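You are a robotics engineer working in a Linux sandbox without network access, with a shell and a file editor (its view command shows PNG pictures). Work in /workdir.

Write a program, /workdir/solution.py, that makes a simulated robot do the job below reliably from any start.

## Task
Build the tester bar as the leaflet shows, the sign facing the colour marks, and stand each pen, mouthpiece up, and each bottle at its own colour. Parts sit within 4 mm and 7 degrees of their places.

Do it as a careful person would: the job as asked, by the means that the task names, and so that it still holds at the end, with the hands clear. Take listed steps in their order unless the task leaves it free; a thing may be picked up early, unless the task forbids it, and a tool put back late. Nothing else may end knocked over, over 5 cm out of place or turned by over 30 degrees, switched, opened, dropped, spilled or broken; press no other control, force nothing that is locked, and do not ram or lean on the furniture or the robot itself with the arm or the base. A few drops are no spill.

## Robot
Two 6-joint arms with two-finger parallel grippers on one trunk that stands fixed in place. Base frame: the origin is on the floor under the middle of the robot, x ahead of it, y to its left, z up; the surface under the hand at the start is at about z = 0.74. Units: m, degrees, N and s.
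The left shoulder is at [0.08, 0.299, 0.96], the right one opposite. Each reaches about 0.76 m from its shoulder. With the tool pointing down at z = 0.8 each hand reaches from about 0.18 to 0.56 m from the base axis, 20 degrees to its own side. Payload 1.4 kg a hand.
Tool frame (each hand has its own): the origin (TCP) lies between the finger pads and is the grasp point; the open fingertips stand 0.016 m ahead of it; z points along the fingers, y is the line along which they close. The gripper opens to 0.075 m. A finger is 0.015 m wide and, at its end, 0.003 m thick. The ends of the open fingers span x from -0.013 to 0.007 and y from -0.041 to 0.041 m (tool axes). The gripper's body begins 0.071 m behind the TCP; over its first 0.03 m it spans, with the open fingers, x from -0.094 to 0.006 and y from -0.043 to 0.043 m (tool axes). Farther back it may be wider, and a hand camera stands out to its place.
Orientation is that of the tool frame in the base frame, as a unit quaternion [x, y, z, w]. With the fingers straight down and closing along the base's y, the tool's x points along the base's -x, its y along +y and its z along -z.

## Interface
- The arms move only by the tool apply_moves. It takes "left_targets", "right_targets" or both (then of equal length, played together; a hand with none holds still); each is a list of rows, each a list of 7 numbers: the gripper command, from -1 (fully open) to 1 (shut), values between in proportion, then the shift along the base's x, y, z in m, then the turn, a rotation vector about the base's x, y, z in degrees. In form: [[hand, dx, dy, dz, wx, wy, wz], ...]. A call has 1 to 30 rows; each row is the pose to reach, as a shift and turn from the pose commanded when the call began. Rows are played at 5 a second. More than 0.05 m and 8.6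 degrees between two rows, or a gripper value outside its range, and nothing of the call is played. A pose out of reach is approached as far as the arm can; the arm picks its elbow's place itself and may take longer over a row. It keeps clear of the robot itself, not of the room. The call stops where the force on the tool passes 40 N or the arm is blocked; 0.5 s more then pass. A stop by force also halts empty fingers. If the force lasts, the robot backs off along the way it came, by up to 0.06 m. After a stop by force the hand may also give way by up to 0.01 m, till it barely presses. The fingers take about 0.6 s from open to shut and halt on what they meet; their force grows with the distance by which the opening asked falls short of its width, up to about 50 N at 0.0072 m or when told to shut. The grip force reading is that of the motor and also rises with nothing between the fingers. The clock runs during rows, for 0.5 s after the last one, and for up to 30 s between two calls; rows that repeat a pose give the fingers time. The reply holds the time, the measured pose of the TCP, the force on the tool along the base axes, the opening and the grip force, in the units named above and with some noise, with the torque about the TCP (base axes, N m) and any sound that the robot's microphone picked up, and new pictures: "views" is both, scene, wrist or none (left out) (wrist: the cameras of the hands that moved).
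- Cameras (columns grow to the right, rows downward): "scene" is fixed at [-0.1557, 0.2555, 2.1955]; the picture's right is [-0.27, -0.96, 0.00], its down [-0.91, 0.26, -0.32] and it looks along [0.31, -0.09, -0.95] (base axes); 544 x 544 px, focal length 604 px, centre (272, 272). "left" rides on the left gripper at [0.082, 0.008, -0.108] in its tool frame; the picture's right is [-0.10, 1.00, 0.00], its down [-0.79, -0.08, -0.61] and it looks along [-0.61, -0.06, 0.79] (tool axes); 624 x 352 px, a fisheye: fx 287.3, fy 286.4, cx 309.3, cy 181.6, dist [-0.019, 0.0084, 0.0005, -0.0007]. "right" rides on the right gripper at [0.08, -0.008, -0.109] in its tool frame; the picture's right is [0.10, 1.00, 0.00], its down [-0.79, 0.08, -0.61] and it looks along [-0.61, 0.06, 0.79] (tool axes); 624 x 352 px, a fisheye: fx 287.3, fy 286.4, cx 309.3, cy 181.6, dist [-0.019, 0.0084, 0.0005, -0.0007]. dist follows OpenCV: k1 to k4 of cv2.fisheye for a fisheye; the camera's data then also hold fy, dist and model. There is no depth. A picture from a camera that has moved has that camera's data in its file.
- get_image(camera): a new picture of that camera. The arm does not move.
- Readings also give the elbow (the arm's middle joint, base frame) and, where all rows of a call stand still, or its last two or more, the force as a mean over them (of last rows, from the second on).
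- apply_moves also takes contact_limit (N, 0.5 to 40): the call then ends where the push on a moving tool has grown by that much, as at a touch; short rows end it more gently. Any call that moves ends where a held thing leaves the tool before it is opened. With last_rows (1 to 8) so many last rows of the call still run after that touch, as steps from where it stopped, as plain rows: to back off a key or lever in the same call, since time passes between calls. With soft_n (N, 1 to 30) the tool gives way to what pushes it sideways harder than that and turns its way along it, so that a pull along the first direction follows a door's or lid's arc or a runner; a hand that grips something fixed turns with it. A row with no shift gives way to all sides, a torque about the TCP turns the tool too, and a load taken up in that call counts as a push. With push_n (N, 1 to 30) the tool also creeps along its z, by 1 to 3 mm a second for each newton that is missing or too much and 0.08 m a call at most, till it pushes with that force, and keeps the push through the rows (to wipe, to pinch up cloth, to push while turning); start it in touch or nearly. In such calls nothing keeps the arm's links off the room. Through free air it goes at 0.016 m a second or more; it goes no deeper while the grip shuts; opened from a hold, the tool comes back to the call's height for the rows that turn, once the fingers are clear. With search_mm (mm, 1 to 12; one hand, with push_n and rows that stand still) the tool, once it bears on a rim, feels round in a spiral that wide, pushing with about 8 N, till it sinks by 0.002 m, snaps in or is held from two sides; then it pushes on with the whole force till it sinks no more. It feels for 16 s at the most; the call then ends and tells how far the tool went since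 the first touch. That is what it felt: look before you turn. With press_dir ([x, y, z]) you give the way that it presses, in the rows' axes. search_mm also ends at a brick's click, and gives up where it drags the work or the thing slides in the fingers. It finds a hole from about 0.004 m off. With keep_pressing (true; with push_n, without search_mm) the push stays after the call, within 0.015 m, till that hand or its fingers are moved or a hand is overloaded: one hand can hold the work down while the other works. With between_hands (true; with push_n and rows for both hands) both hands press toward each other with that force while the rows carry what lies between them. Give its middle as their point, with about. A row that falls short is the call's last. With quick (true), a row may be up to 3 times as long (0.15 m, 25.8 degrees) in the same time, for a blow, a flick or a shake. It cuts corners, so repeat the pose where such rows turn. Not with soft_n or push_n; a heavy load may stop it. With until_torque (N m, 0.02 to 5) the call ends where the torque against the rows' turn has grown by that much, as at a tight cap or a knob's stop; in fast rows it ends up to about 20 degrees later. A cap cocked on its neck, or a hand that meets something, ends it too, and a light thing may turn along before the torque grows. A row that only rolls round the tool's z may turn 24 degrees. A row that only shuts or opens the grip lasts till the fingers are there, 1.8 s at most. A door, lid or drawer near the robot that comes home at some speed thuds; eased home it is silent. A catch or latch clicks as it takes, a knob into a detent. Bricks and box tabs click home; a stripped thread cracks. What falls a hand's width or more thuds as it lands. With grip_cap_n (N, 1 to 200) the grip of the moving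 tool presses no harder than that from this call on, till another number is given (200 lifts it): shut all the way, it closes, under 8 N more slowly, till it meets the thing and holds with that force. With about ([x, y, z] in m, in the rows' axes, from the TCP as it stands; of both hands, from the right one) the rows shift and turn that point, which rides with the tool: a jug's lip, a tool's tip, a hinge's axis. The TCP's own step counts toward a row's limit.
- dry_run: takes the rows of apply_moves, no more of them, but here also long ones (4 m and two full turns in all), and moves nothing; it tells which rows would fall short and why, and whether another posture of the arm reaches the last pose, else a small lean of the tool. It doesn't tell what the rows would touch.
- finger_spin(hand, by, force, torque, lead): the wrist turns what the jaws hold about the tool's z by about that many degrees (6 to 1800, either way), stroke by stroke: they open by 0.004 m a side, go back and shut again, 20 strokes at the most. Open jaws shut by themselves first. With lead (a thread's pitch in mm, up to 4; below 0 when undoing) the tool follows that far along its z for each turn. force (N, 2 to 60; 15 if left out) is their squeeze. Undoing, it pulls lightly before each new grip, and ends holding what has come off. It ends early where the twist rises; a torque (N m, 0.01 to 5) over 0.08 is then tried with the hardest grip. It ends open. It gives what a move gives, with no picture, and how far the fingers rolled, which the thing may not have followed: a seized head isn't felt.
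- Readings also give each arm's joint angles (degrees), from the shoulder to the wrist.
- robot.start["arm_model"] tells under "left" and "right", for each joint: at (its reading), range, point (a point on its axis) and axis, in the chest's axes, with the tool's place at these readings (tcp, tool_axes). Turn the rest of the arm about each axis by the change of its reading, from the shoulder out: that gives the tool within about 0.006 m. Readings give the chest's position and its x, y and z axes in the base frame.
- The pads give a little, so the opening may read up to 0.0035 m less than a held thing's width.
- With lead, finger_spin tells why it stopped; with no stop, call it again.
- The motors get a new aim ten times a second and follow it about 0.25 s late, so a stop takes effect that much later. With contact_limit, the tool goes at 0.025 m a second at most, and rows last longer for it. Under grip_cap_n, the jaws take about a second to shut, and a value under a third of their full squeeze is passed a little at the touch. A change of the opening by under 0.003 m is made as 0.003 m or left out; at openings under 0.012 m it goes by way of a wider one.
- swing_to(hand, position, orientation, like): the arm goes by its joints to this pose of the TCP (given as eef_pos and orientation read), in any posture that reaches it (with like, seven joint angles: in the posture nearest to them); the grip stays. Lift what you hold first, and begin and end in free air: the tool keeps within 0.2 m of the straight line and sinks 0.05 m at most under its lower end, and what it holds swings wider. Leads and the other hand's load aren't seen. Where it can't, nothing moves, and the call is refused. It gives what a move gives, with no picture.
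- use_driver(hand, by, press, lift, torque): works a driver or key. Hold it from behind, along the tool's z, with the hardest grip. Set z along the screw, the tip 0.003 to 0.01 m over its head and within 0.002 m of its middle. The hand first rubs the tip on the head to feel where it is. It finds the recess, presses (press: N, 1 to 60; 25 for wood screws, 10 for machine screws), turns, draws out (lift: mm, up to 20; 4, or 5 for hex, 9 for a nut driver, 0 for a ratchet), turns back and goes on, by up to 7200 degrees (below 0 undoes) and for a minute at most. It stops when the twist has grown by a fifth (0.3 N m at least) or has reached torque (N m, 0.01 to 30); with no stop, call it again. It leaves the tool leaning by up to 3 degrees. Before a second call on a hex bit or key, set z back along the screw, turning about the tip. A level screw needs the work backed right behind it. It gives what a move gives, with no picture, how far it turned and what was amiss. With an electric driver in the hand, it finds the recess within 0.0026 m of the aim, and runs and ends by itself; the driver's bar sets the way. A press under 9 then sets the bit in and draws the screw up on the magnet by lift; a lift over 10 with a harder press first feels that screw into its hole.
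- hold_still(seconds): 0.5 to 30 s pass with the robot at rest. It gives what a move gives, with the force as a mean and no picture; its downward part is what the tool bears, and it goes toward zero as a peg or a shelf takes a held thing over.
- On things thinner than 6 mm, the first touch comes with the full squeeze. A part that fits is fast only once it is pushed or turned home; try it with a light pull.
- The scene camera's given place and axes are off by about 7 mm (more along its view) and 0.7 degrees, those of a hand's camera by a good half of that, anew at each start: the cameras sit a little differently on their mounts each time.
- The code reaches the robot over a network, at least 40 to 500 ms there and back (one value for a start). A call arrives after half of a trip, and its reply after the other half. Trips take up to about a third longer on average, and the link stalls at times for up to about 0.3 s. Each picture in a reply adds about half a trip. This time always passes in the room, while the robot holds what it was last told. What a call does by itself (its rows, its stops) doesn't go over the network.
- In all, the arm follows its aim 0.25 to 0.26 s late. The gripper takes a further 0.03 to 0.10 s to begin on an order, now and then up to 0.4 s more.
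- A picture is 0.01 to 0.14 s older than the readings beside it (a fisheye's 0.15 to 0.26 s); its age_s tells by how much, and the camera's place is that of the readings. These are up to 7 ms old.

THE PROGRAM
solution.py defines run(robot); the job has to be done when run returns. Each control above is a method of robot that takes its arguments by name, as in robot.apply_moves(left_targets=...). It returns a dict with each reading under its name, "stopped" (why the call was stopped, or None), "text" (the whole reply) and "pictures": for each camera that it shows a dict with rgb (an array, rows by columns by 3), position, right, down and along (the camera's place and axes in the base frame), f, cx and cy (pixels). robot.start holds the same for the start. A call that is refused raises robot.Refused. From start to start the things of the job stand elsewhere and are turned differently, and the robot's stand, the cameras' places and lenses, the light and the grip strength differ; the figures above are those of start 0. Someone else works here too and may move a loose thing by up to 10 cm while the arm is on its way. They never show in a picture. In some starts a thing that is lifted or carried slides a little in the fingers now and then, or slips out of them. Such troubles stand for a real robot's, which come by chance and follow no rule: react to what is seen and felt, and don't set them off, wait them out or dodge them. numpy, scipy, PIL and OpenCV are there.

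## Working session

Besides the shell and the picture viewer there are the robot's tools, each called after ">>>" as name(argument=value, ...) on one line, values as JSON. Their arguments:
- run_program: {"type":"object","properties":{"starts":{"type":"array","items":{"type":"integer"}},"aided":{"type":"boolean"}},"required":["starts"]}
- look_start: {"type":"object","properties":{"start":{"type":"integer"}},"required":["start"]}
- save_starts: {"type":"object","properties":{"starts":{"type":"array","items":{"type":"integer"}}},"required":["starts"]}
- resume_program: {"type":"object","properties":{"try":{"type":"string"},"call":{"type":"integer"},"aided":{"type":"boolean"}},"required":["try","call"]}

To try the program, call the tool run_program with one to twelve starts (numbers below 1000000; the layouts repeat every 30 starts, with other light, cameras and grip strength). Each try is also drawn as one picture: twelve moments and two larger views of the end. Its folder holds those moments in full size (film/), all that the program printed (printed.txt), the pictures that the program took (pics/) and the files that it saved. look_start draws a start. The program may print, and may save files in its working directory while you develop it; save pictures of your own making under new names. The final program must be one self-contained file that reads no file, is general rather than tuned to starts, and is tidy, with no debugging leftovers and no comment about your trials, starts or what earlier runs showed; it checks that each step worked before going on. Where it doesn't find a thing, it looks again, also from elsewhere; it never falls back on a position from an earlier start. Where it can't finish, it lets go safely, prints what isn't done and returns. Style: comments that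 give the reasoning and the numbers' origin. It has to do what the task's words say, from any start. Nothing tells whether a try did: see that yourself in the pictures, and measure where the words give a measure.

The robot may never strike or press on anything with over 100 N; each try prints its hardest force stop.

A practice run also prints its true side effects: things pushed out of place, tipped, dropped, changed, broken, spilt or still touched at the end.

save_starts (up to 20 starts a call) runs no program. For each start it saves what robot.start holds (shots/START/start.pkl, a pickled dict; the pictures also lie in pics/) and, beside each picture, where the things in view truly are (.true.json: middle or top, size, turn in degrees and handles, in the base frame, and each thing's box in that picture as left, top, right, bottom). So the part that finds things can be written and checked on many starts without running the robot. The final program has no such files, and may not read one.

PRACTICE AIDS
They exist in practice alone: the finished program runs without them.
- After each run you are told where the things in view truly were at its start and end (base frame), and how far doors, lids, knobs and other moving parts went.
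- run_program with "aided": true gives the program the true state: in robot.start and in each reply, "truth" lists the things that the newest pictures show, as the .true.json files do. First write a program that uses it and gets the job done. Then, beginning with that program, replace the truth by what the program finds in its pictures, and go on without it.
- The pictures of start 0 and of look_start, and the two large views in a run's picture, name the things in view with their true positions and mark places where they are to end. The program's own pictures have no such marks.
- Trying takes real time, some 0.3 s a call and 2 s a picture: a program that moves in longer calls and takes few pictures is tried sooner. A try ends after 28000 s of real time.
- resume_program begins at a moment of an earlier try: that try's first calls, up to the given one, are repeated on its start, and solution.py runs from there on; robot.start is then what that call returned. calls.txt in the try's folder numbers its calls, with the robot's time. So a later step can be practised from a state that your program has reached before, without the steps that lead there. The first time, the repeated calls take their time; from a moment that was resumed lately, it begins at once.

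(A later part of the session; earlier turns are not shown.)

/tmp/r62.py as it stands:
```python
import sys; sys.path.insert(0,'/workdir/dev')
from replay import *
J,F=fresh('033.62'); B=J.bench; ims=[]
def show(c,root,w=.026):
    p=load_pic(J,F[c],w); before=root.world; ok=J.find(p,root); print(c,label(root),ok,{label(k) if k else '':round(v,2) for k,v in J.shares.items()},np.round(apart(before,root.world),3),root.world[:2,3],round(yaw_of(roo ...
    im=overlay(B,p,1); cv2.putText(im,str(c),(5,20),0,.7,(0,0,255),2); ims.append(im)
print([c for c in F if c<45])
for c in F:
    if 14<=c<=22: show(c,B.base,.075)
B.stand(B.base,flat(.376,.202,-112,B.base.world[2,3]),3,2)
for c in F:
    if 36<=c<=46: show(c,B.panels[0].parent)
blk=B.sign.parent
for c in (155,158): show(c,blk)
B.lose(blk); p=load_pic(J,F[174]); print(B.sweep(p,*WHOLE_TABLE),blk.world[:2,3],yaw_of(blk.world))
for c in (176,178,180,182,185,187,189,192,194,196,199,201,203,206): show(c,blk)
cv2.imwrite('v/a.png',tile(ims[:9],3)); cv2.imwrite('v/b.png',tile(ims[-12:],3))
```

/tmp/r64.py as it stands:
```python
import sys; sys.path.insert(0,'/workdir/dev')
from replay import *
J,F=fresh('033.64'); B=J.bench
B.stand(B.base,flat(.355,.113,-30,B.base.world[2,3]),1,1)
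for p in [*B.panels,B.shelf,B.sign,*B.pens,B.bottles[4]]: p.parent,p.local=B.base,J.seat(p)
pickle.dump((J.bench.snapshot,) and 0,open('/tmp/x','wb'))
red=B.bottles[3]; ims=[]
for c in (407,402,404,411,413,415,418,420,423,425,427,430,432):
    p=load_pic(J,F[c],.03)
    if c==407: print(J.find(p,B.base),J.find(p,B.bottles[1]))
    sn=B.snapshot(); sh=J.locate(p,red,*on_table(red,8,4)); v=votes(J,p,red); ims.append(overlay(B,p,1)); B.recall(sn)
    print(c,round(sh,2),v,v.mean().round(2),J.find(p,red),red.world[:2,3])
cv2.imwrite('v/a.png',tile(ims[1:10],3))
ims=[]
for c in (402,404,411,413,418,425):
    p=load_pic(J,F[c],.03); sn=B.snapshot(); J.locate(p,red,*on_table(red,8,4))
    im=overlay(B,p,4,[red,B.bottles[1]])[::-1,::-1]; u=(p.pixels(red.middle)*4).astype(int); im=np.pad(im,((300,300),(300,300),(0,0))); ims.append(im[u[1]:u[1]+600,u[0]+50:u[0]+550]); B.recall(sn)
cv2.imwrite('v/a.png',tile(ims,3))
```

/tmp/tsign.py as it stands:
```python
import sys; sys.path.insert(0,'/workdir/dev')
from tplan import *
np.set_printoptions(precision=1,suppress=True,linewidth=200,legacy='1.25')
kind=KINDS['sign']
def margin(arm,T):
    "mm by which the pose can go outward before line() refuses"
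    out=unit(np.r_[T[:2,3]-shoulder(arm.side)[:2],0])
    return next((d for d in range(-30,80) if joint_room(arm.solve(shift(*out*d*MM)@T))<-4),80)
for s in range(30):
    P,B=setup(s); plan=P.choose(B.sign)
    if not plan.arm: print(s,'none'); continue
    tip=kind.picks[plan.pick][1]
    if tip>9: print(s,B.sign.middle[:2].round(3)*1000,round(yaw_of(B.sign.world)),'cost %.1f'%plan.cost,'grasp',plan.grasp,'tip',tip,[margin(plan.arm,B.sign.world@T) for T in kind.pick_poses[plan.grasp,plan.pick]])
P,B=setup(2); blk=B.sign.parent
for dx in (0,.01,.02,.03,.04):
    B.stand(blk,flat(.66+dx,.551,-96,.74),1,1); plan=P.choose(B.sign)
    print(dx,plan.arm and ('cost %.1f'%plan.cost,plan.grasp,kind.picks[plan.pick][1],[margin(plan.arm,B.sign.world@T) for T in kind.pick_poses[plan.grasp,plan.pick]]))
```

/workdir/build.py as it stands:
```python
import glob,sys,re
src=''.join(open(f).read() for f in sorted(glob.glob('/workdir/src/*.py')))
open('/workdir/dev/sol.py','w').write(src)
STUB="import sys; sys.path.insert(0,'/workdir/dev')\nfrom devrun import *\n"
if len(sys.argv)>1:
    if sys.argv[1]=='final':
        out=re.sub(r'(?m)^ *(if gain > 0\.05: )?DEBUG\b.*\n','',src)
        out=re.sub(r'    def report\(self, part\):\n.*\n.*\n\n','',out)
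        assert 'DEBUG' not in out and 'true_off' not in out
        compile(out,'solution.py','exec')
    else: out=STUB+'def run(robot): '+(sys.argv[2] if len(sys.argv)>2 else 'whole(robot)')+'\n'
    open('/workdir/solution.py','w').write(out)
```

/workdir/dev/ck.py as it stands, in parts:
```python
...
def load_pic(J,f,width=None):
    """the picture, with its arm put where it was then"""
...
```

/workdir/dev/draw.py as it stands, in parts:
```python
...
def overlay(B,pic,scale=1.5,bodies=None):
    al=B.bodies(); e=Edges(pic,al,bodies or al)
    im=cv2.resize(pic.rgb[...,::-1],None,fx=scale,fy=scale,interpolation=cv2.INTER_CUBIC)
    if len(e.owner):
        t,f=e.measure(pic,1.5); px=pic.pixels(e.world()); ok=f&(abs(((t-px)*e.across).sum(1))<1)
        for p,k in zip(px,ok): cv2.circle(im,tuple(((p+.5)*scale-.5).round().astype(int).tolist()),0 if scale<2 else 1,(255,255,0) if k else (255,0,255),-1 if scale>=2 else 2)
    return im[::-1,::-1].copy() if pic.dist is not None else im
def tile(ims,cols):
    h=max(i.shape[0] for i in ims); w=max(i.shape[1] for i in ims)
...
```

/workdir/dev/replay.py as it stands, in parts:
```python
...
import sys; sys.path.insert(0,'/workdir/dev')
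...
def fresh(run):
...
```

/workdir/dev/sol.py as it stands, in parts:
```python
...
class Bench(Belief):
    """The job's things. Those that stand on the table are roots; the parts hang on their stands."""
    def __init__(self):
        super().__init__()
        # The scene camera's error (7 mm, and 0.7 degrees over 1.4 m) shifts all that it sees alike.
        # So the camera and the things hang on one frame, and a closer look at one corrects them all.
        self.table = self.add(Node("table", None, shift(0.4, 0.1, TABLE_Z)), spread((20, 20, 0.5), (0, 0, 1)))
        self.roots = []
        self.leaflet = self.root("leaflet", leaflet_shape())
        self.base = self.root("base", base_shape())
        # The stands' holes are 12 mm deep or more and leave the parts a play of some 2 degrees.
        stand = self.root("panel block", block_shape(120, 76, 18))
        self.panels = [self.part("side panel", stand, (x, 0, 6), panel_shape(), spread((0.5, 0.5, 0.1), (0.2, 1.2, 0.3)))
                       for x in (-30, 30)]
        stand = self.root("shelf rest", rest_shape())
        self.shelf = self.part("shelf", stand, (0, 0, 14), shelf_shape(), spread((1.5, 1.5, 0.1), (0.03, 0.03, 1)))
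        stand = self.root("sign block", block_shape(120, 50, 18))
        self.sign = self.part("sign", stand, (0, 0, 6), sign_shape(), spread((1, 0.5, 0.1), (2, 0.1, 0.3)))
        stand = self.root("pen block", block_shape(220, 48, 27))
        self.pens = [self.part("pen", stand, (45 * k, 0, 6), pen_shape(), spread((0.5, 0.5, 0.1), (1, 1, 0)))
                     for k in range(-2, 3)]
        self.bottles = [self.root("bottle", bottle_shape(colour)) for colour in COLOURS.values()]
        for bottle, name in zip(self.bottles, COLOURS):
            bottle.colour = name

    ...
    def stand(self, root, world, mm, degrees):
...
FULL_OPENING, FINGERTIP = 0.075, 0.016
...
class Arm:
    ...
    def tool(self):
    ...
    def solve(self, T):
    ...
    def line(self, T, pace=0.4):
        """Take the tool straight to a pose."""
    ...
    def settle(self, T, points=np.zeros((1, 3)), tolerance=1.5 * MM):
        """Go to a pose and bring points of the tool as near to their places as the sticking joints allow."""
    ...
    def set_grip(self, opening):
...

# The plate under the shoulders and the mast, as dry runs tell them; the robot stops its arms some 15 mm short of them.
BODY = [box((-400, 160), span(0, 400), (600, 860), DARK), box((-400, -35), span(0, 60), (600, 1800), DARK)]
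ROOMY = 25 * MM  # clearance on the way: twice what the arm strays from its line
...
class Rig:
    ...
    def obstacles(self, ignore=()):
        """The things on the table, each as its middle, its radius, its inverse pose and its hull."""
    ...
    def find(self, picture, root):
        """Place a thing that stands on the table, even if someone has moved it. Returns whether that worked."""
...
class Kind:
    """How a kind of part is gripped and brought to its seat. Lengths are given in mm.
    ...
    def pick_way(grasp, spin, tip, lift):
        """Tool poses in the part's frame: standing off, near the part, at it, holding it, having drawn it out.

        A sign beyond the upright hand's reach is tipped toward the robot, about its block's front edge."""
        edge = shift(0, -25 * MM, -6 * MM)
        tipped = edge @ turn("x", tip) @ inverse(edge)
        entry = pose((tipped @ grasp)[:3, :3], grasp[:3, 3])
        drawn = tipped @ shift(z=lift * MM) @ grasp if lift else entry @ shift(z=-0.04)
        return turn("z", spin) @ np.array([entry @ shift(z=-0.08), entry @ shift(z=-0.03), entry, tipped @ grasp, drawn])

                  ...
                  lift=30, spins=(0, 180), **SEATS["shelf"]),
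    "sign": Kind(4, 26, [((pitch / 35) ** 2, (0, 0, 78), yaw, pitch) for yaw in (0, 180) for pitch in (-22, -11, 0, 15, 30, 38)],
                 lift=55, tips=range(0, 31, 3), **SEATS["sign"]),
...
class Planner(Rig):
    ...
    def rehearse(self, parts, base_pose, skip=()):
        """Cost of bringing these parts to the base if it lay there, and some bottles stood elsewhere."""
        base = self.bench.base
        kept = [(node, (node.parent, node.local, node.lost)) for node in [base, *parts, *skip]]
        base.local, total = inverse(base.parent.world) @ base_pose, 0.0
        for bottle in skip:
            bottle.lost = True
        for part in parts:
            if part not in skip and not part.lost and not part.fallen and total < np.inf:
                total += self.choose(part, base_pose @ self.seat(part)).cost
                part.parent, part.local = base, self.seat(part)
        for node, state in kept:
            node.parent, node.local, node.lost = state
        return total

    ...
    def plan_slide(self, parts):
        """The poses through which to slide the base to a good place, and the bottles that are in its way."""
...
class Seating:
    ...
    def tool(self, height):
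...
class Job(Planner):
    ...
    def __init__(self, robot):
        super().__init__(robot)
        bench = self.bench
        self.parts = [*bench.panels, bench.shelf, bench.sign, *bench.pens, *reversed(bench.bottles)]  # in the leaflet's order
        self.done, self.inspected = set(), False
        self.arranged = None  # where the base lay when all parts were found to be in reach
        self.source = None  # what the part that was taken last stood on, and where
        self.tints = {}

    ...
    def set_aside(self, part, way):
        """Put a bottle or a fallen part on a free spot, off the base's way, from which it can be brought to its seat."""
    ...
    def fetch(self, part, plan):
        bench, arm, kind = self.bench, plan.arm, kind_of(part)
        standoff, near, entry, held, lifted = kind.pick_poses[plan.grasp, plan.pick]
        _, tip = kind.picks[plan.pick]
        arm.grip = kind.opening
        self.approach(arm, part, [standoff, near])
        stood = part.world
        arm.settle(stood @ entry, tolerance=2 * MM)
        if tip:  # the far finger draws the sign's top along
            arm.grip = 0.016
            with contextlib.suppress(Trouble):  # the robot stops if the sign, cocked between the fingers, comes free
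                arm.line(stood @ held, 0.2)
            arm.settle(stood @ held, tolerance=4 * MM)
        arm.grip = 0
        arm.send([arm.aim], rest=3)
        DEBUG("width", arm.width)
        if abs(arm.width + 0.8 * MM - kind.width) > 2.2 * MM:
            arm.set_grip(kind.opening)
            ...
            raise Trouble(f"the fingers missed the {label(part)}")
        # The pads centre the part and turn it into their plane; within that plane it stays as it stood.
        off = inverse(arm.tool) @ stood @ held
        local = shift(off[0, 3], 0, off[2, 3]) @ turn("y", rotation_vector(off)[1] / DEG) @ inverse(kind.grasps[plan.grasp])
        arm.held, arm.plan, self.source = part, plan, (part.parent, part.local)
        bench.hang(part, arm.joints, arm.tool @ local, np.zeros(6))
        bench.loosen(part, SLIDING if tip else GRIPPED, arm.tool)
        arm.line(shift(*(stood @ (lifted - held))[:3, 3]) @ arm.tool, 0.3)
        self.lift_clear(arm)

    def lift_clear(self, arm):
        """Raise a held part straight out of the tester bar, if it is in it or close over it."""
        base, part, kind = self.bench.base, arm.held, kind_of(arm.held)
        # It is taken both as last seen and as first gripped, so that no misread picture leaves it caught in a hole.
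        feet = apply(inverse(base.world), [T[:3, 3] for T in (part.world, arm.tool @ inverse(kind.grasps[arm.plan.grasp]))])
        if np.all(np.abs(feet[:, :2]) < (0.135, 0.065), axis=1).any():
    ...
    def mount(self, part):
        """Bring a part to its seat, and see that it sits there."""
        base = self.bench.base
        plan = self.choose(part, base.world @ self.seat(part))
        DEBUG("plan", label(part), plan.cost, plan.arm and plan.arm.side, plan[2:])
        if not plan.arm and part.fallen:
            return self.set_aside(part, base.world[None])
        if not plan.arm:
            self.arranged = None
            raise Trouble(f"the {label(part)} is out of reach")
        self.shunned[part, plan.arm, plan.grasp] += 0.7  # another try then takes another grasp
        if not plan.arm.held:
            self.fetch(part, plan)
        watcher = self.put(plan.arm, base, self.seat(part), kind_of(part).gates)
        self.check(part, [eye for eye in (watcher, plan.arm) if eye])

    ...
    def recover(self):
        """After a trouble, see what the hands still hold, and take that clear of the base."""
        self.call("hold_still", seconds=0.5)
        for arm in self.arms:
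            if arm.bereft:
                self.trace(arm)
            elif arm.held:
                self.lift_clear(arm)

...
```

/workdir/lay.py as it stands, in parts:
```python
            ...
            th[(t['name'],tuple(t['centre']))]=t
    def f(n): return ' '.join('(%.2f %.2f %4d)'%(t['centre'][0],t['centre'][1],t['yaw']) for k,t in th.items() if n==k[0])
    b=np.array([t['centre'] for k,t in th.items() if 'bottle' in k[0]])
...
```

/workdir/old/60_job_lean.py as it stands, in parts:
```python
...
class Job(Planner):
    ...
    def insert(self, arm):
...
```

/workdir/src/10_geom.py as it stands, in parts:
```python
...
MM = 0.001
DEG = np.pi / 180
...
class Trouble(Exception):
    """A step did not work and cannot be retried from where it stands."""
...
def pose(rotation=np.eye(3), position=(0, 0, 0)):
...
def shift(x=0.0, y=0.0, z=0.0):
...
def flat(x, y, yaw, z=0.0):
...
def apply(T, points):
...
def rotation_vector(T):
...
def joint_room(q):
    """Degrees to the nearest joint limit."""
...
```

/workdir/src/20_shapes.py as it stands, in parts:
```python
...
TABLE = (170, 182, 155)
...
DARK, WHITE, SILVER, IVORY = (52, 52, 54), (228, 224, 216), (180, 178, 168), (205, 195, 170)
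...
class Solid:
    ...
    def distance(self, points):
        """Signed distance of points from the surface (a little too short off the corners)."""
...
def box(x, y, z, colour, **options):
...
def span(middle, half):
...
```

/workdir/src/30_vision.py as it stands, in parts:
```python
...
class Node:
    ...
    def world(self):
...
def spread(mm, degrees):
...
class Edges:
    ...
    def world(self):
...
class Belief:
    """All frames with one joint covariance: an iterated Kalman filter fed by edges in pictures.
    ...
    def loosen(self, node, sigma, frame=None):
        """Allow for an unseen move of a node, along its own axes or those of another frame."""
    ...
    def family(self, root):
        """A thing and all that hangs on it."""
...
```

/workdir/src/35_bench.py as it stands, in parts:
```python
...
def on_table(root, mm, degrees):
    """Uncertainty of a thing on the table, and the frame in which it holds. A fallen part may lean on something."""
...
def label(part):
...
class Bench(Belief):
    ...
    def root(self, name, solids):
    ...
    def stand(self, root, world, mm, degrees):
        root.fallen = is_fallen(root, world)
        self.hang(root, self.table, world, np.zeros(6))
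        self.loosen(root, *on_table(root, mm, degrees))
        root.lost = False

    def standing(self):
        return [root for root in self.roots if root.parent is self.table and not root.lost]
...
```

View /workdir/v/b.png

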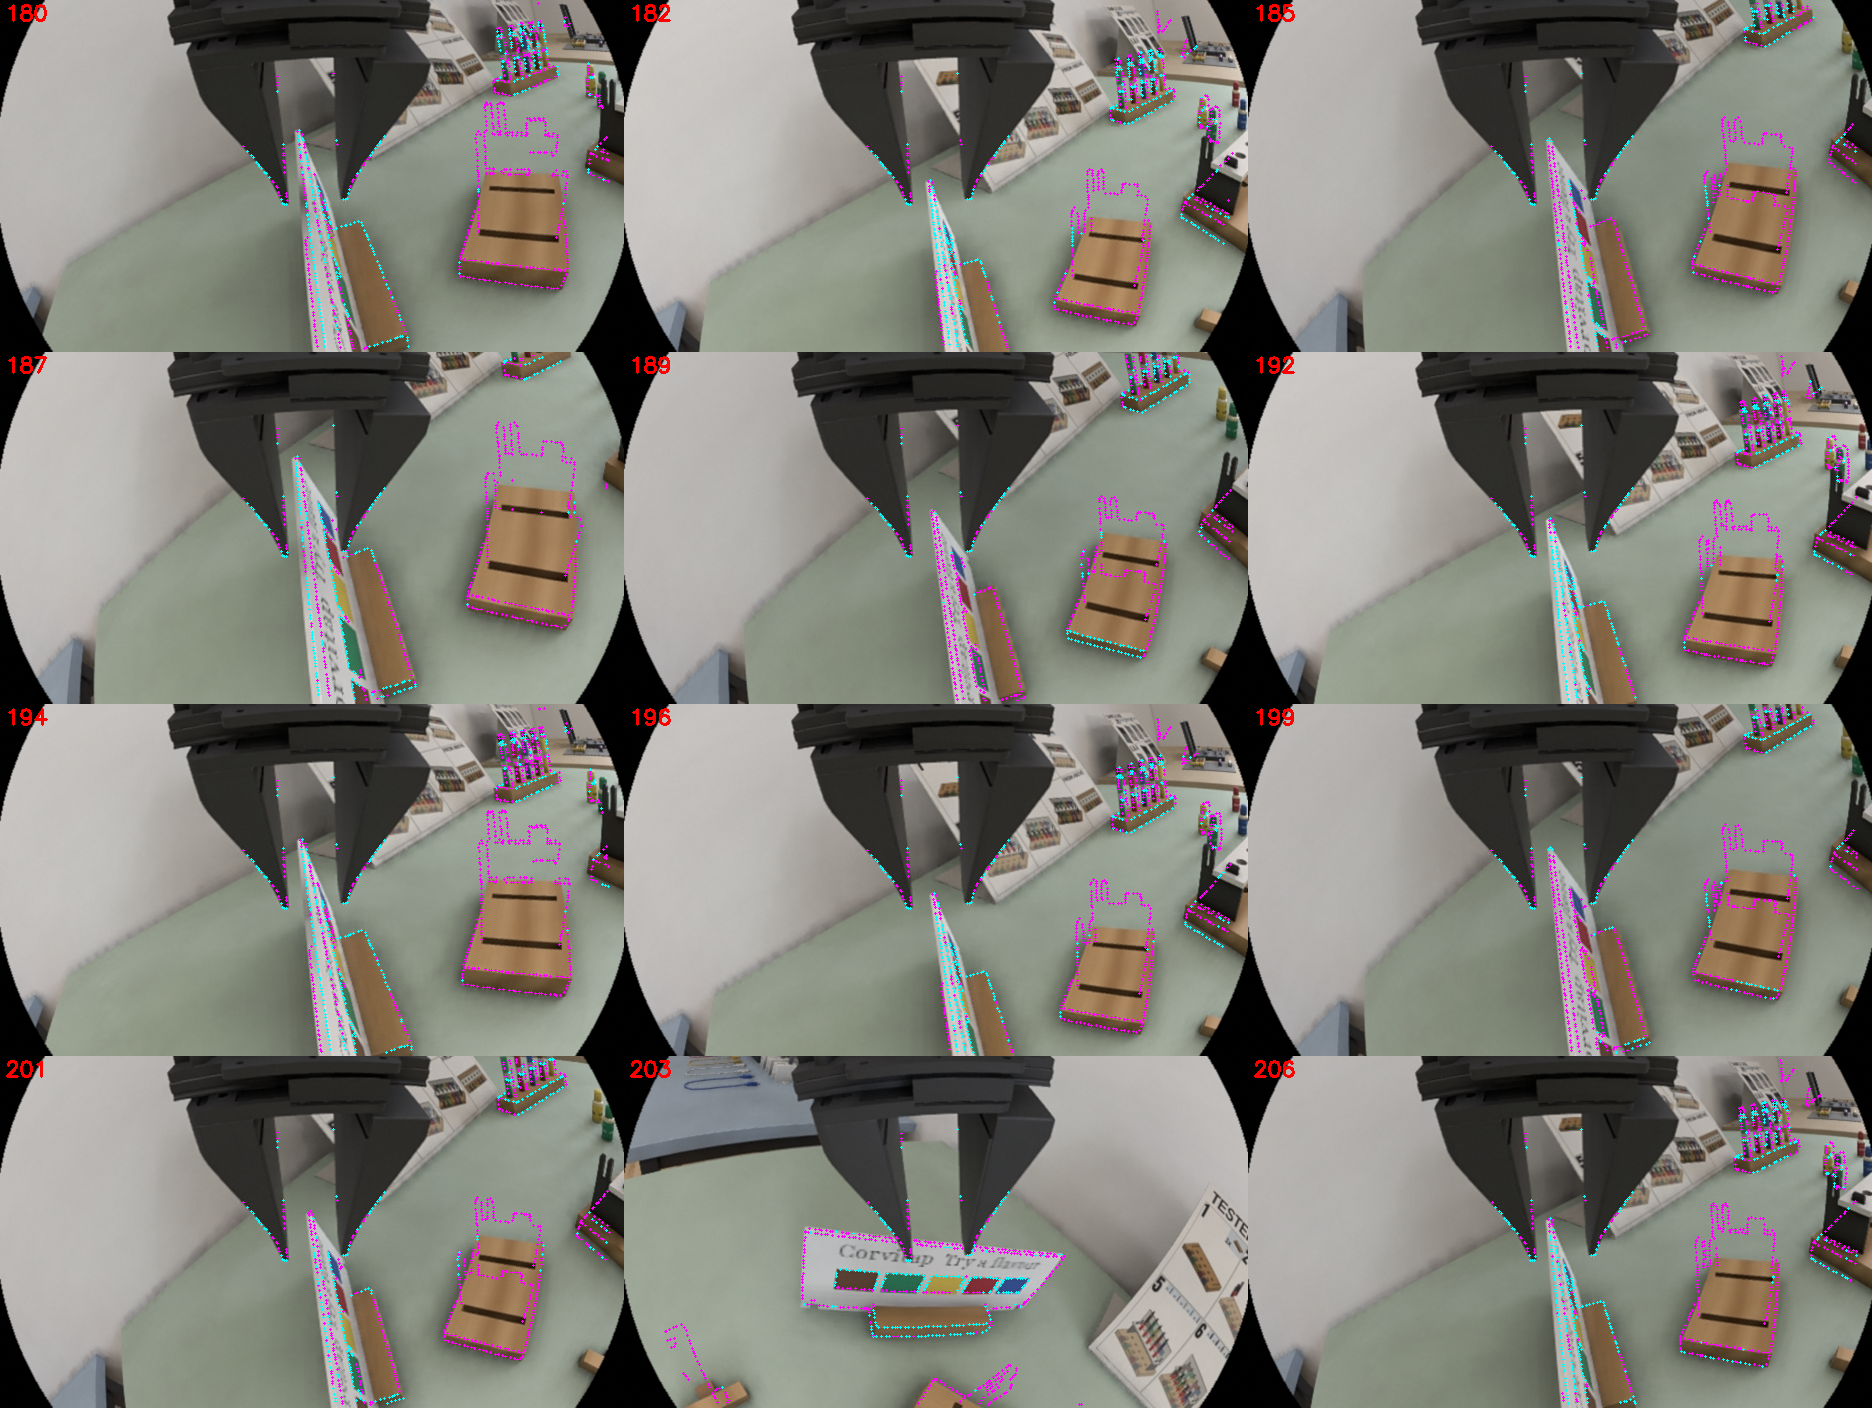

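```bash
cd /workdir && cat > /tmp/e2.py <<'E'
import sys; sys.path.insert(0,'dev'); from ed import *
# A plate colour
sub(R,'''# The plate under the shoulders and the mast, as dry runs tell them; the robot stops its arms some 15 mm short of them.
BODY = [box((-400, 160), span(0, 400), (600, 860), DARK), box((-400, -35), span(0, 60), (600, 1800), DARK)]''',
'''# The plate under the shoulders and the mast, as dry_run tells them; the robot stops its arms some 15 mm short of them.
# The boxes are larger than the real things, so they get the colour that stands for any unknown background.
BODY = [box((-400, 160), span(0, 400), (600, 860), TABLE), box((-400, -35), span(0, 60), (600, 1800), TABLE)]''')
# D
sub(B,'''        self.loosen(root, *on_table(root, mm, degrees))
        root.lost = False''','''        self.loosen(root, *on_table(root, mm, degrees))
        root.lost = False
        for part in self.family(root)[1:]:  # a move makes them lean another way in their holes
            self.loosen(part, spread((0.5, 0.3, 0.05), (1.2, 0.8 * (part is not self.sign), 0.2)))''')
# E
sub(P,'''        A sign beyond the upright hand's reach is tipped toward the robot, about its block's front edge."""''',
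'''        A sign beyond the upright hand's reach is tipped toward the robot, about its block's front edge.
        Only the far finger has to get behind it, so the hand stays up to 9 mm short."""''')
sub(P,'entry = pose((tipped @ grasp)[:3, :3], grasp[:3, 3])','entry = pose((tipped @ grasp)[:3, :3], grasp[:3, 3] - min(tip, 9) * MM * tipped[:3, 1])')
sub(P,'"sign": Kind(4, 26,','"sign": Kind(4, 44,')
# B
sub(J,'''        stood = part.world
        arm.settle(stood @ entry''','''        stood = part.world
        if joint_room(arm.solve(stood @ np.array([entry, held, lifted]))).min() < 0:
            raise Trouble(f"the {label(part)} needs another grasp")
        arm.settle(stood @ entry''')
sub(J,'''        """After a trouble, see what the hands still hold, and take that clear of the base."""''',
'''        """After a trouble, see what the hands still hold, and take them clear of the things."""''')
sub(J,'''                self.lift_clear(arm)

    def trace''','''                self.lift_clear(arm)
            elif any(hull.distance(apply(view, arm.tool[:3, 3])) < 0.04 for _, _, view, hull in self.obstacles()):
                if arm.grip < arm.width:
                    arm.set_grip(min(arm.width + 0.012, FULL_OPENING))
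                arm.line(arm.tool @ shift(z=-0.06))  # any other way might take along what is between the fingers

    def trace''')
# C
sub(J,'''        base = self.bench.base
        way, blocking = self.plan_slide(parts)
        for bottle in blocking:''','''        base = self.bench.base
        self.slides += 1
        # Three strokes take it anywhere. After twice as many, or with parts on it, any place in reach will do.
        if (self.done or self.slides > 6) and self.rehearse(parts, base.world) < np.inf:
            self.arranged = base.world
            return
        way, blocking = self.plan_slide(parts)
        for bottle in blocking:''')
sub(J,'''        self.arranged = None  # where the base lay when all parts were found to be in reach
''','''        self.arranged = None  # where the base lay when all parts were found to be in reach
        self.slides = 0
''')
sub(J,'''        if not plan.arm and part.fallen:
            return self.set_aside(part, base.world[None])
        if not plan.arm:
            self.arranged = None
            raise Trouble(f"the {label(part)} is out of reach")''','''        if not plan.arm and part.fallen:
            return self.set_aside(part, base.world[None])
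        if not plan.arm:
            self.arranged = None
            if part.name == "bottle":  # from another spot, another grasp may suit both it and its seat
                return self.set_aside(part, base.world[None])
            raise Trouble(f"the {label(part)} is out of reach")''')
E
python3 /tmp/e2.py && python3 build.py && OMP_NUM_THREADS=1 python3 /tmp/tsign.py; OMP_NUM_THREADS=1 python3 /tmp/r64.py | tail -12; grep -n "def stand" -A10 src/35_bench.py
```

```text
402 0.48 [-0.86 -0.68 -0.89 -0.62] -0.76 False [ 0.23 -0.1 ]
404 0.55 [-0.89 -0.88 -0.88 -0.84] -0.87 True [ 0.23 -0.1 ]
411 0.67 [-0.92 -0.82 -0.88 -0.79] -0.85 True [ 0.23 -0.1 ]
413 0.57 [-0.84 -0.81 -0.82 -0.84] -0.83 True [ 0.23 -0.1 ]
415 0.76 [-0.94 -0.87 -0.89 -0.84] -0.88 True [ 0.23 -0.1 ]
418 0.48 [-0.85 -0.42 -0.64 -0.59] -0.62 False [ 0.23 -0.1 ]
420 0.57 [-0.9  -0.87 -0.86 -0.83] -0.86 True [ 0.23 -0.1 ]
423 0.6 [-0.9  -0.81 -0.89 -0.8 ] -0.85 True [ 0.23 -0.1 ]
425 0.51 [-0.79 -0.62 -0.48 -0.84] -0.68 True [ 0.23 -0.1 ]
427 0.76 [-0.93 -0.9  -0.91 -0.84] -0.9 True [ 0.23 -0.1 ]
430 0.81 [-0.94 -0.92 -0.91 -0.88] -0.91 True [ 0.23 -0.1 ]
432 0.72 [-0.93 -0.86 -0.92 -0.88] -0.9 True [ 0.23 -0.1 ]
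73:    def stand(self, root, world, mm, degrees):
74-        root.fallen = is_fallen(root, world)
75-        self.hang(root, self.table, world, np.zeros(6))
76-        self.loosen(root, *on_table(root, mm, degrees))
77-        root.lost = False
78-        for part in self.family(root)[1:]:  # a move makes them lean another way in their holes
79-            self.loosen(part, spread((0.5, 0.3, 0.05), (1.2, 0.8 * (part is not self.sign), 0.2)))
80-
81:    def standing(self):
82-        return [root for root in self.roots if root.parent is self.table and not root.lost]
83-
84-    def sweep(self, picture, middle, reach):
85-        """Search a picture for the lost things. Returns those that it places."""
86-        def best_place(root):
87-            found, beyond = [(0, None)], (0.12 * (root is self.leaflet), 0)  # it stands behind the things to be reached
88-            for root.local, most in root.rests:
89-                found += self.search(picture, root, np.add(middle, beyond), reach, np.arange(-most, most + 1, 12))
90-            return max(found, key=first)
91-Traceback (most recent call last):
  File "/tmp/e2.py", line 38, in <module>
    sub(J,'''        base = self.bench.base
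    ~~~^^^^^^^^^^^^^^^^^^^^^^^^^^^^^^^^^^^^
            way, blocking = self.plan_slide(parts)
            ^^^^^^^^^^^^^^^^^^^^^^^^^^^^^^^^^^^^^^
    ...<6 lines>...
            way, blocking = self.plan_slide(parts)
            ^^^^^^^^^^^^^^^^^^^^^^^^^^^^^^^^^^^^^^
            for bottle in blocking:''')
            ^^^^^^^^^^^^^^^^^^^^^^^^^^^
  File "/workdir/dev/ed.py", line 2, in sub
    s=open(f).read(); assert s.count(a)>=1,(f,a); assert n!=1 or s.count(a)==1,(f,a,s.count(a)); open(f,'w').write(s.replace(a,b))
                             ^^^^^^^^^^^^^
AssertionError: ('/workdir/src/60_job.py', '        base = self.bench.base\n        way, blocking = self.plan_slide(parts)\n        for bottle in blocking:')
```

```bash
cd /workdir && cat > /tmp/e3.py <<'E'
import sys; sys.path.insert(0,'dev'); from ed import *
sub(B,'''        for part in self.family(root)[1:]:  # a move makes them lean another way in their holes
            self.loosen(part, spread((0.5, 0.3, 0.05), (1.2, 0.8 * (part is not self.sign), 0.2)))
''','')
sub(J,'''        base = self.bench.base
        way, blocking = self.plan_slide(parts)
''','''        base = self.bench.base
        self.slides += 1
        # Three strokes take it anywhere. After twice as many, or with parts on it, any place in reach will do.
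        if (self.done or self.slides > 6) and self.rehearse(parts, base.world) < np.inf:
            self.arranged = base.world
            return
        way, blocking = self.plan_slide(parts)
''')
sub(J,'''        self.arranged = None  # where the base lay when all parts were found to be in reach
''','''        self.arranged = None  # where the base lay when all parts were found to be in reach
        self.slides = 0
''')
sub(J,'''            self.arranged = None
            raise Trouble(f"the {label(part)} is out of reach")''','''            self.arranged = None
            if part.name == "bottle":  # from another spot, another grasp may suit both it and its seat
                return self.set_aside(part, base.world[None])
            raise Trouble(f"the {label(part)} is out of reach")''')
E
python3 /tmp/e3.py && python3 build.py && OMP_NUM_THREADS=1 python3 /tmp/tsign.py; OMP_NUM_THREADS=1 python3 /tmp/r64.py | tail -12
cat >> /tmp/r62.py <<'E'
ims=[]
print('sign local',B.sign.local[:3,3]/MM,rotation_vector(B.sign.local)/DEG,'errors',J.arms[0].joints.errors/DEG,'table',B.table.world[:3,3])
for c in (155,158):
    pass
for c in (182,185,199,201):
    p=load_pic(J,F[c],.026); J.find(p,blk)
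    im=overlay(B,p,4,B.family(blk))[::-1,::-1]; ims.append(im[0:1000,850:1450])
cv2.imwrite('v/a.png',tile(ims,4))
E
OMP_NUM_THREADS=1 python3 /tmp/r62.py | tail -1
```

```text
2 [660. 551.] -96 cost 5.0 grasp 11 tip 21 [40, 24, 12, 33, 41]
12 [640. 234.] -91 cost 2.7 grasp 8 tip 15 [17, 18, 17, 29, 30]
13 [613. 519.] -89 cost 2.5 grasp 1 tip 12 [14, 15, 14, 22, 20]
21 [640. 539.] -94 cost 3.9 grasp 0 tip 15 [24, 18, 12, 25, 28]
27 [654. 466.] -74 cost 4.2 grasp 2 tip 24 [32, 23, 16, 43, 54]
0 ('cost 5.0', 11, 21, [40, 24, 12, 33, 41])
0.01 ('cost 5.5', 11, 24, [44, 26, 13, 38, 48])
0.02 ('cost 6.0', 11, 27, [48, 27, 13, 42, 56])
0.03 ('cost 6.5', 11, 30, [52, 28, 13, 46, 63])
0.04 None
402 0.92 [-0.87 -0.78 -0.89 -0.8 ] -0.84 True [ 0.23 -0.1 ]
404 0.9 [-0.9  -0.87 -0.88 -0.85] -0.88 True [ 0.23 -0.1 ]
411 0.98 [-0.92 -0.84 -0.87 -0.8 ] -0.86 True [ 0.23 -0.1 ]
413 0.94 [-0.84 -0.84 -0.85 -0.84] -0.84 True [ 0.23 -0.1 ]
415 0.94 [-0.94 -0.9  -0.89 -0.85] -0.9 True [ 0.23 -0.1 ]
418 0.95 [-0.88 -0.71 -0.77 -0.82] -0.79 True [ 0.23 -0.1 ]
420 0.94 [-0.89 -0.88 -0.87 -0.82] -0.86 True [ 0.23 -0.1 ]
423 0.97 [-0.89 -0.83 -0.89 -0.82] -0.86 True [ 0.23 -0.1 ]
425 0.94 [-0.85 -0.81 -0.84 -0.83] -0.83 True [ 0.23 -0.1 ]
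427 0.95 [-0.93 -0.91 -0.9  -0.85] -0.9 True [ 0.23 -0.1 ]
430 0.95 [-0.94 -0.93 -0.92 -0.89] -0.92 True [ 0.23 -0.1 ]
432 0.95 [-0.93 -0.88 -0.93 -0.87] -0.9 True [ 0.23 -0.1 ]
sign local [0.31 4.2  6.27] [ 1.02  0.04 -0.04] errors [ 3.34 -0.28  0.15 -3.12  1.36 -0.84 -0.12  0.09 -0.   -0.02  0.09  0.04] table [0.39 0.09 0.74]
```

View /workdir/v/a.png

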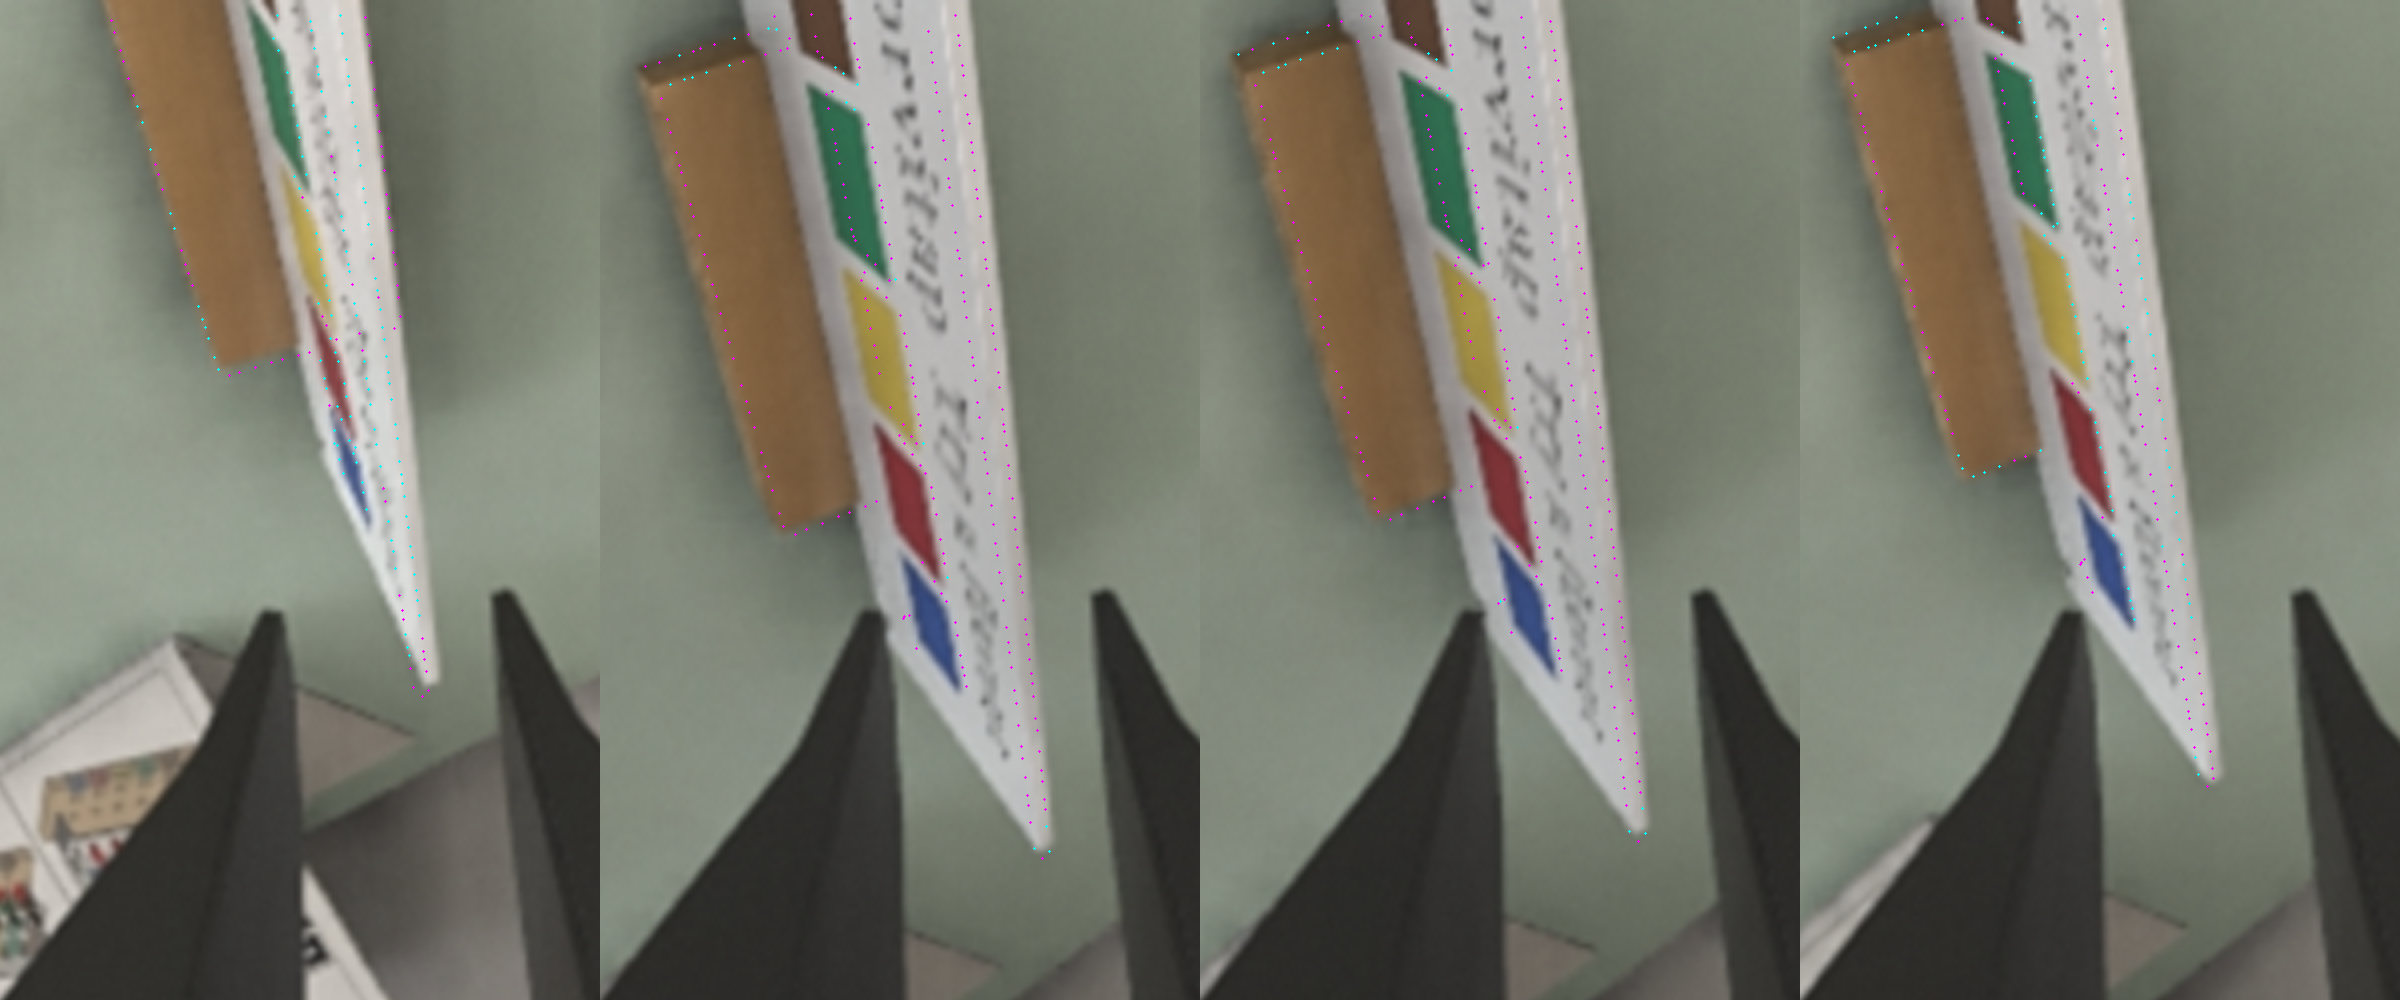

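```bash
cd /workdir && cat > /tmp/r62b.py <<'E'
import sys; sys.path.insert(0,'/workdir/dev')
from replay import *
import io
mode=sys.argv[1]
if mode!='0':
    lo=Belief.loosen
    def loosen(s,node,sigma,frame=None):
        if node.name=='sign' and node.parent.name=='sign block' and frame is None:
            sigma=spread((.2,0,0),({'1':.2,'2':.5,'3':.5}[mode],0,0))
        lo(s,node,sigma,frame)
    Belief.loosen=loosen
    if mode=='3':
        pt=Bench.part
        Bench.part=lambda s,name,stand,place,solids,sigma: pt(s,name,stand,place,solids,spread((1,.15,.1),(2,.1,.15)) if name=='sign' else sigma)
with contextlib.redirect_stdout(io.StringIO()): J,F=fresh('033.62')
B=J.bench
def show(c,root,w=.026):
    p=load_pic(J,F[c],w); ok=J.find(p,root)
    if root is blk: print(c,'%.2f %.2f'%(J.shares[blk],J.shares[B.sign]),'y%.1f l%.1f'%(B.sign.local[1,3]/MM,rotation_vector(B.sign.local)[0]/DEG),'' if ok else 'NO',end=' | ')
blk=B.sign.parent
print('survey y%.1f l%.1f'%(B.sign.local[1,3]/MM,rotation_vector(B.sign.local)[0]/DEG))
for c in F:
    if 14<=c<=22: show(c,B.base,.075)
for c in F:
    if 36<=c<=46: show(c,B.panels[0].parent)
for c in (155,158): show(c,blk)
B.stand(blk,flat(.62,.53,-33,blk.world[2,3]),5,3)
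for c in (176,178,180,182,185,187,189,192,194,196,199,201,203,206): show(c,blk)
print()
E
export OMP_NUM_THREADS=1; (python3 /tmp/r62b.py 0 > /tmp/o0; python3 /tmp/r62b.py 2 > /tmp/o2) & (python3 /tmp/r62b.py 1 >/tmp/o1; python3 /tmp/r62b.py 3 > /tmp/o3); wait; cat /tmp/o0 /tmp/o1 /tmp/o2 /tmp/o3
```

```text
survey y0.0 l0.7
155 0.40 0.91 y0.1 l2.2  | 158 0.23 0.80 y0.1 l2.2  | 176 0.74 0.92 y2.3 l0.6  | 178 0.63 0.73 y2.8 l0.6  | 180 0.45 0.61 y3.4 l0.8  | 182 0.34 0.83 y3.5 l0.9  | 185 0.55 0.52 y3.5 l0.9 NO | 187 0.66 0.39 y3.5 l0.9 NO | 189 0.66 0.51 y3.5 l0.9 NO | 192 0.63 0.88 y4.0 l1.1  | 194 0.40 0.65 y4.1 l1.2  | 196 0.46 0.83 y4.2 l1.1  | 199 0.62 0.51 y4.2 l1.1 NO | 201 0.59 0.55 y4.4 l1.1  | 203 0.78 0.53 y3.9 l0.4  | 206 0.71 0.82 y4.0 l0.8  | 
survey y0.0 l0.7
155 0.40 0.91 y0.1 l2.2  | 158 0.27 0.80 y0.1 l2.2  | 176 0.71 0.88 y1.9 l0.3  | 178 0.63 0.67 y2.2 l0.2  | 180 0.42 0.52 y2.2 l0.2 NO | 182 0.37 0.84 y2.3 l0.4  | 185 0.50 0.54 y2.3 l0.4 NO | 187 0.67 0.40 y2.3 l0.4 NO | 189 0.53 0.52 y2.3 l0.4 NO | 192 0.47 0.86 y2.5 l0.5  | 194 0.33 0.58 y2.5 l0.5 NO | 196 0.41 0.85 y2.6 l0.6  | 199 0.52 0.48 y2.6 l0.6 NO | 201 0.53 0.48 y2.6 l0.6 NO | 203 0.84 0.81 y2.4 l-0.6  | 206 0.54 0.67 y2.5 l-0.2  | 
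survey y0.0 l0.7
155 0.40 0.91 y0.1 l2.2  | 158 0.27 0.80 y0.1 l2.2  | 176 0.90 0.91 y1.5 l-1.2  | 178 0.66 0.64 y1.7 l-0.5  | 180 0.41 0.52 y1.7 l-0.5 NO | 182 0.34 0.86 y1.8 l0.1  | 185 0.69 0.72 y1.8 l-2.5  | 187 0.56 0.88 y1.6 l-3.6  | 189 0.84 0.85 y1.6 l-3.5  | 192 0.26 0.76 y1.5 l-3.3  | 194 0.26 0.70 y1.3 l-3.5  | 196 0.61 0.74 y1.2 l-3.4  | 199 0.82 0.88 y1.2 l-3.5  | 201 0.79 0.84 y1.3 l-3.7  | 203 0.81 0.83 y1.2 l-3.1  | 206 0.66 0.71 y1.1 l-3.1  | 
survey y0.0 l0.7
155 0.37 0.91 y0.0 l2.2  | 158 0.27 0.80 y0.0 l2.2  | 176 0.33 0.91 y0.2 l-1.3  | 178 0.68 0.59 y0.2 l-1.2  | 180 0.28 0.53 y0.2 l-1.2 NO | 182 0.18 0.81 y0.3 l0.1  | 185 0.58 0.88 y0.3 l-3.1  | 187 0.78 0.87 y0.2 l-3.8  | 189 0.58 0.85 y0.2 l-3.5  | 192 0.53 0.76 y0.2 l-3.5  | 194 0.56 0.72 y0.2 l-3.6  | 196 0.61 0.73 y0.1 l-3.8  | 199 0.57 0.88 y0.2 l-3.7  | 201 0.59 0.83 y0.2 l-3.7  | 203 0.86 0.82 y0.2 l-3.6  | 206 0.71 0.74 y0.2 l-3.6  | 
```

```bash
cd /workdir && sed -i "s/sigma=spread((.2,0,0),({'1':.2,'2':.5,'3':.5}\[mode\],0,0))/sigma={'1':spread((.2,.2,.05),(1,.2,.05)),'2':spread((.2,0,.05),(1,.2,.05)),'3':spread((.2,0,.05),(2,.2,.05)),'4':spread((.2,.2,.05),(2,.2,.05))}[mode]/; s/if mode=='3':/if 0:/" /tmp/r62b.py
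export OMP_NUM_THREADS=1; (python3 /tmp/r62b.py 4 > /tmp/o4; python3 /tmp/r62b.py 2 > /tmp/o2) & (python3 /tmp/r62b.py 1 >/tmp/o1; python3 /tmp/r62b.py 3 > /tmp/o3); wait; cat /tmp/o1 /tmp/o2 /tmp/o3 /tmp/o4
```

```text
survey y0.0 l0.8
155 0.39 0.91 y0.1 l2.3  | 158 0.25 0.80 y0.1 l2.2  | 176 0.91 0.92 y1.3 l-2.0  | 178 0.63 0.65 y1.7 l-0.5  | 180 0.42 0.53 y1.7 l-0.5 NO | 182 0.36 0.84 y1.9 l0.4  | 185 0.77 0.70 y1.9 l-2.7  | 187 0.59 0.88 y1.3 l-3.7  | 189 0.85 0.85 y1.3 l-3.5  | 192 0.60 0.74 y0.9 l-3.2  | 194 0.56 0.71 y0.3 l-3.6  | 196 0.64 0.72 y0.2 l-3.9  | 199 0.68 0.88 y0.3 l-3.6  | 201 0.59 0.84 y0.4 l-3.7  | 203 0.84 0.83 y0.4 l-3.5  | 206 0.65 0.75 y0.2 l-3.6  | 
survey y0.0 l0.8
155 0.38 0.91 y0.1 l2.3  | 158 0.29 0.80 y0.1 l2.2  | 176 0.93 0.91 y1.0 l-2.1  | 178 0.66 0.61 y1.3 l-0.7  | 180 0.41 0.52 y1.3 l-0.7 NO | 182 0.34 0.85 y1.4 l0.2  | 185 0.67 0.75 y1.4 l-3.1  | 187 0.56 0.88 y1.2 l-3.7  | 189 0.86 0.85 y1.3 l-3.5  | 192 0.57 0.75 y1.1 l-3.1  | 194 0.50 0.69 y0.9 l-3.4  | 196 0.64 0.71 y0.9 l-3.5  | 199 0.79 0.88 y0.9 l-3.5  | 201 0.77 0.84 y0.9 l-3.7  | 203 0.83 0.83 y0.9 l-3.3  | 206 0.69 0.73 y0.8 l-3.2  | 
survey y0.0 l1.1
155 0.40 0.91 y0.1 l2.3  | 158 0.27 0.80 y0.1 l2.2  | 176 0.93 0.91 y0.8 l-2.8  | 178 0.63 0.61 y1.1 l-0.8  | 180 0.36 0.57 y1.1 l-0.8 NO | 182 0.34 0.85 y1.2 l0.3  | 185 0.62 0.71 y1.2 l-3.1  | 187 0.59 0.88 y1.0 l-3.8  | 189 0.79 0.85 y1.1 l-3.5  | 192 0.57 0.74 y1.0 l-3.2  | 194 0.50 0.70 y0.8 l-3.5  | 196 0.64 0.72 y0.7 l-3.7  | 199 0.73 0.88 y0.7 l-3.6  | 201 0.64 0.84 y0.7 l-3.7  | 203 0.83 0.83 y0.7 l-3.5  | 206 0.68 0.74 y0.6 l-3.3  | 
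survey y0.0 l1.1
155 0.37 0.91 y0.1 l2.3  | 158 0.25 0.80 y0.1 l2.2  | 176 0.95 0.91 y1.0 l-2.6  | 178 0.60 0.65 y1.5 l-0.6  | 180 0.44 0.51 y1.5 l-0.6 NO | 182 0.36 0.85 y1.7 l0.5  | 185 0.76 0.71 y1.6 l-3.1  | 187 0.56 0.88 y1.1 l-3.8  | 189 0.81 0.85 y1.2 l-3.5  | 192 0.57 0.75 y0.8 l-3.3  | 194 0.54 0.71 y0.2 l-3.7  | 196 0.64 0.73 y0.1 l-4.0  | 199 0.66 0.88 y0.2 l-3.6  | 201 0.62 0.84 y0.3 l-3.7  | 203 0.82 0.83 y0.4 l-3.7  | 206 0.65 0.74 y0.2 l-3.7  | 
```

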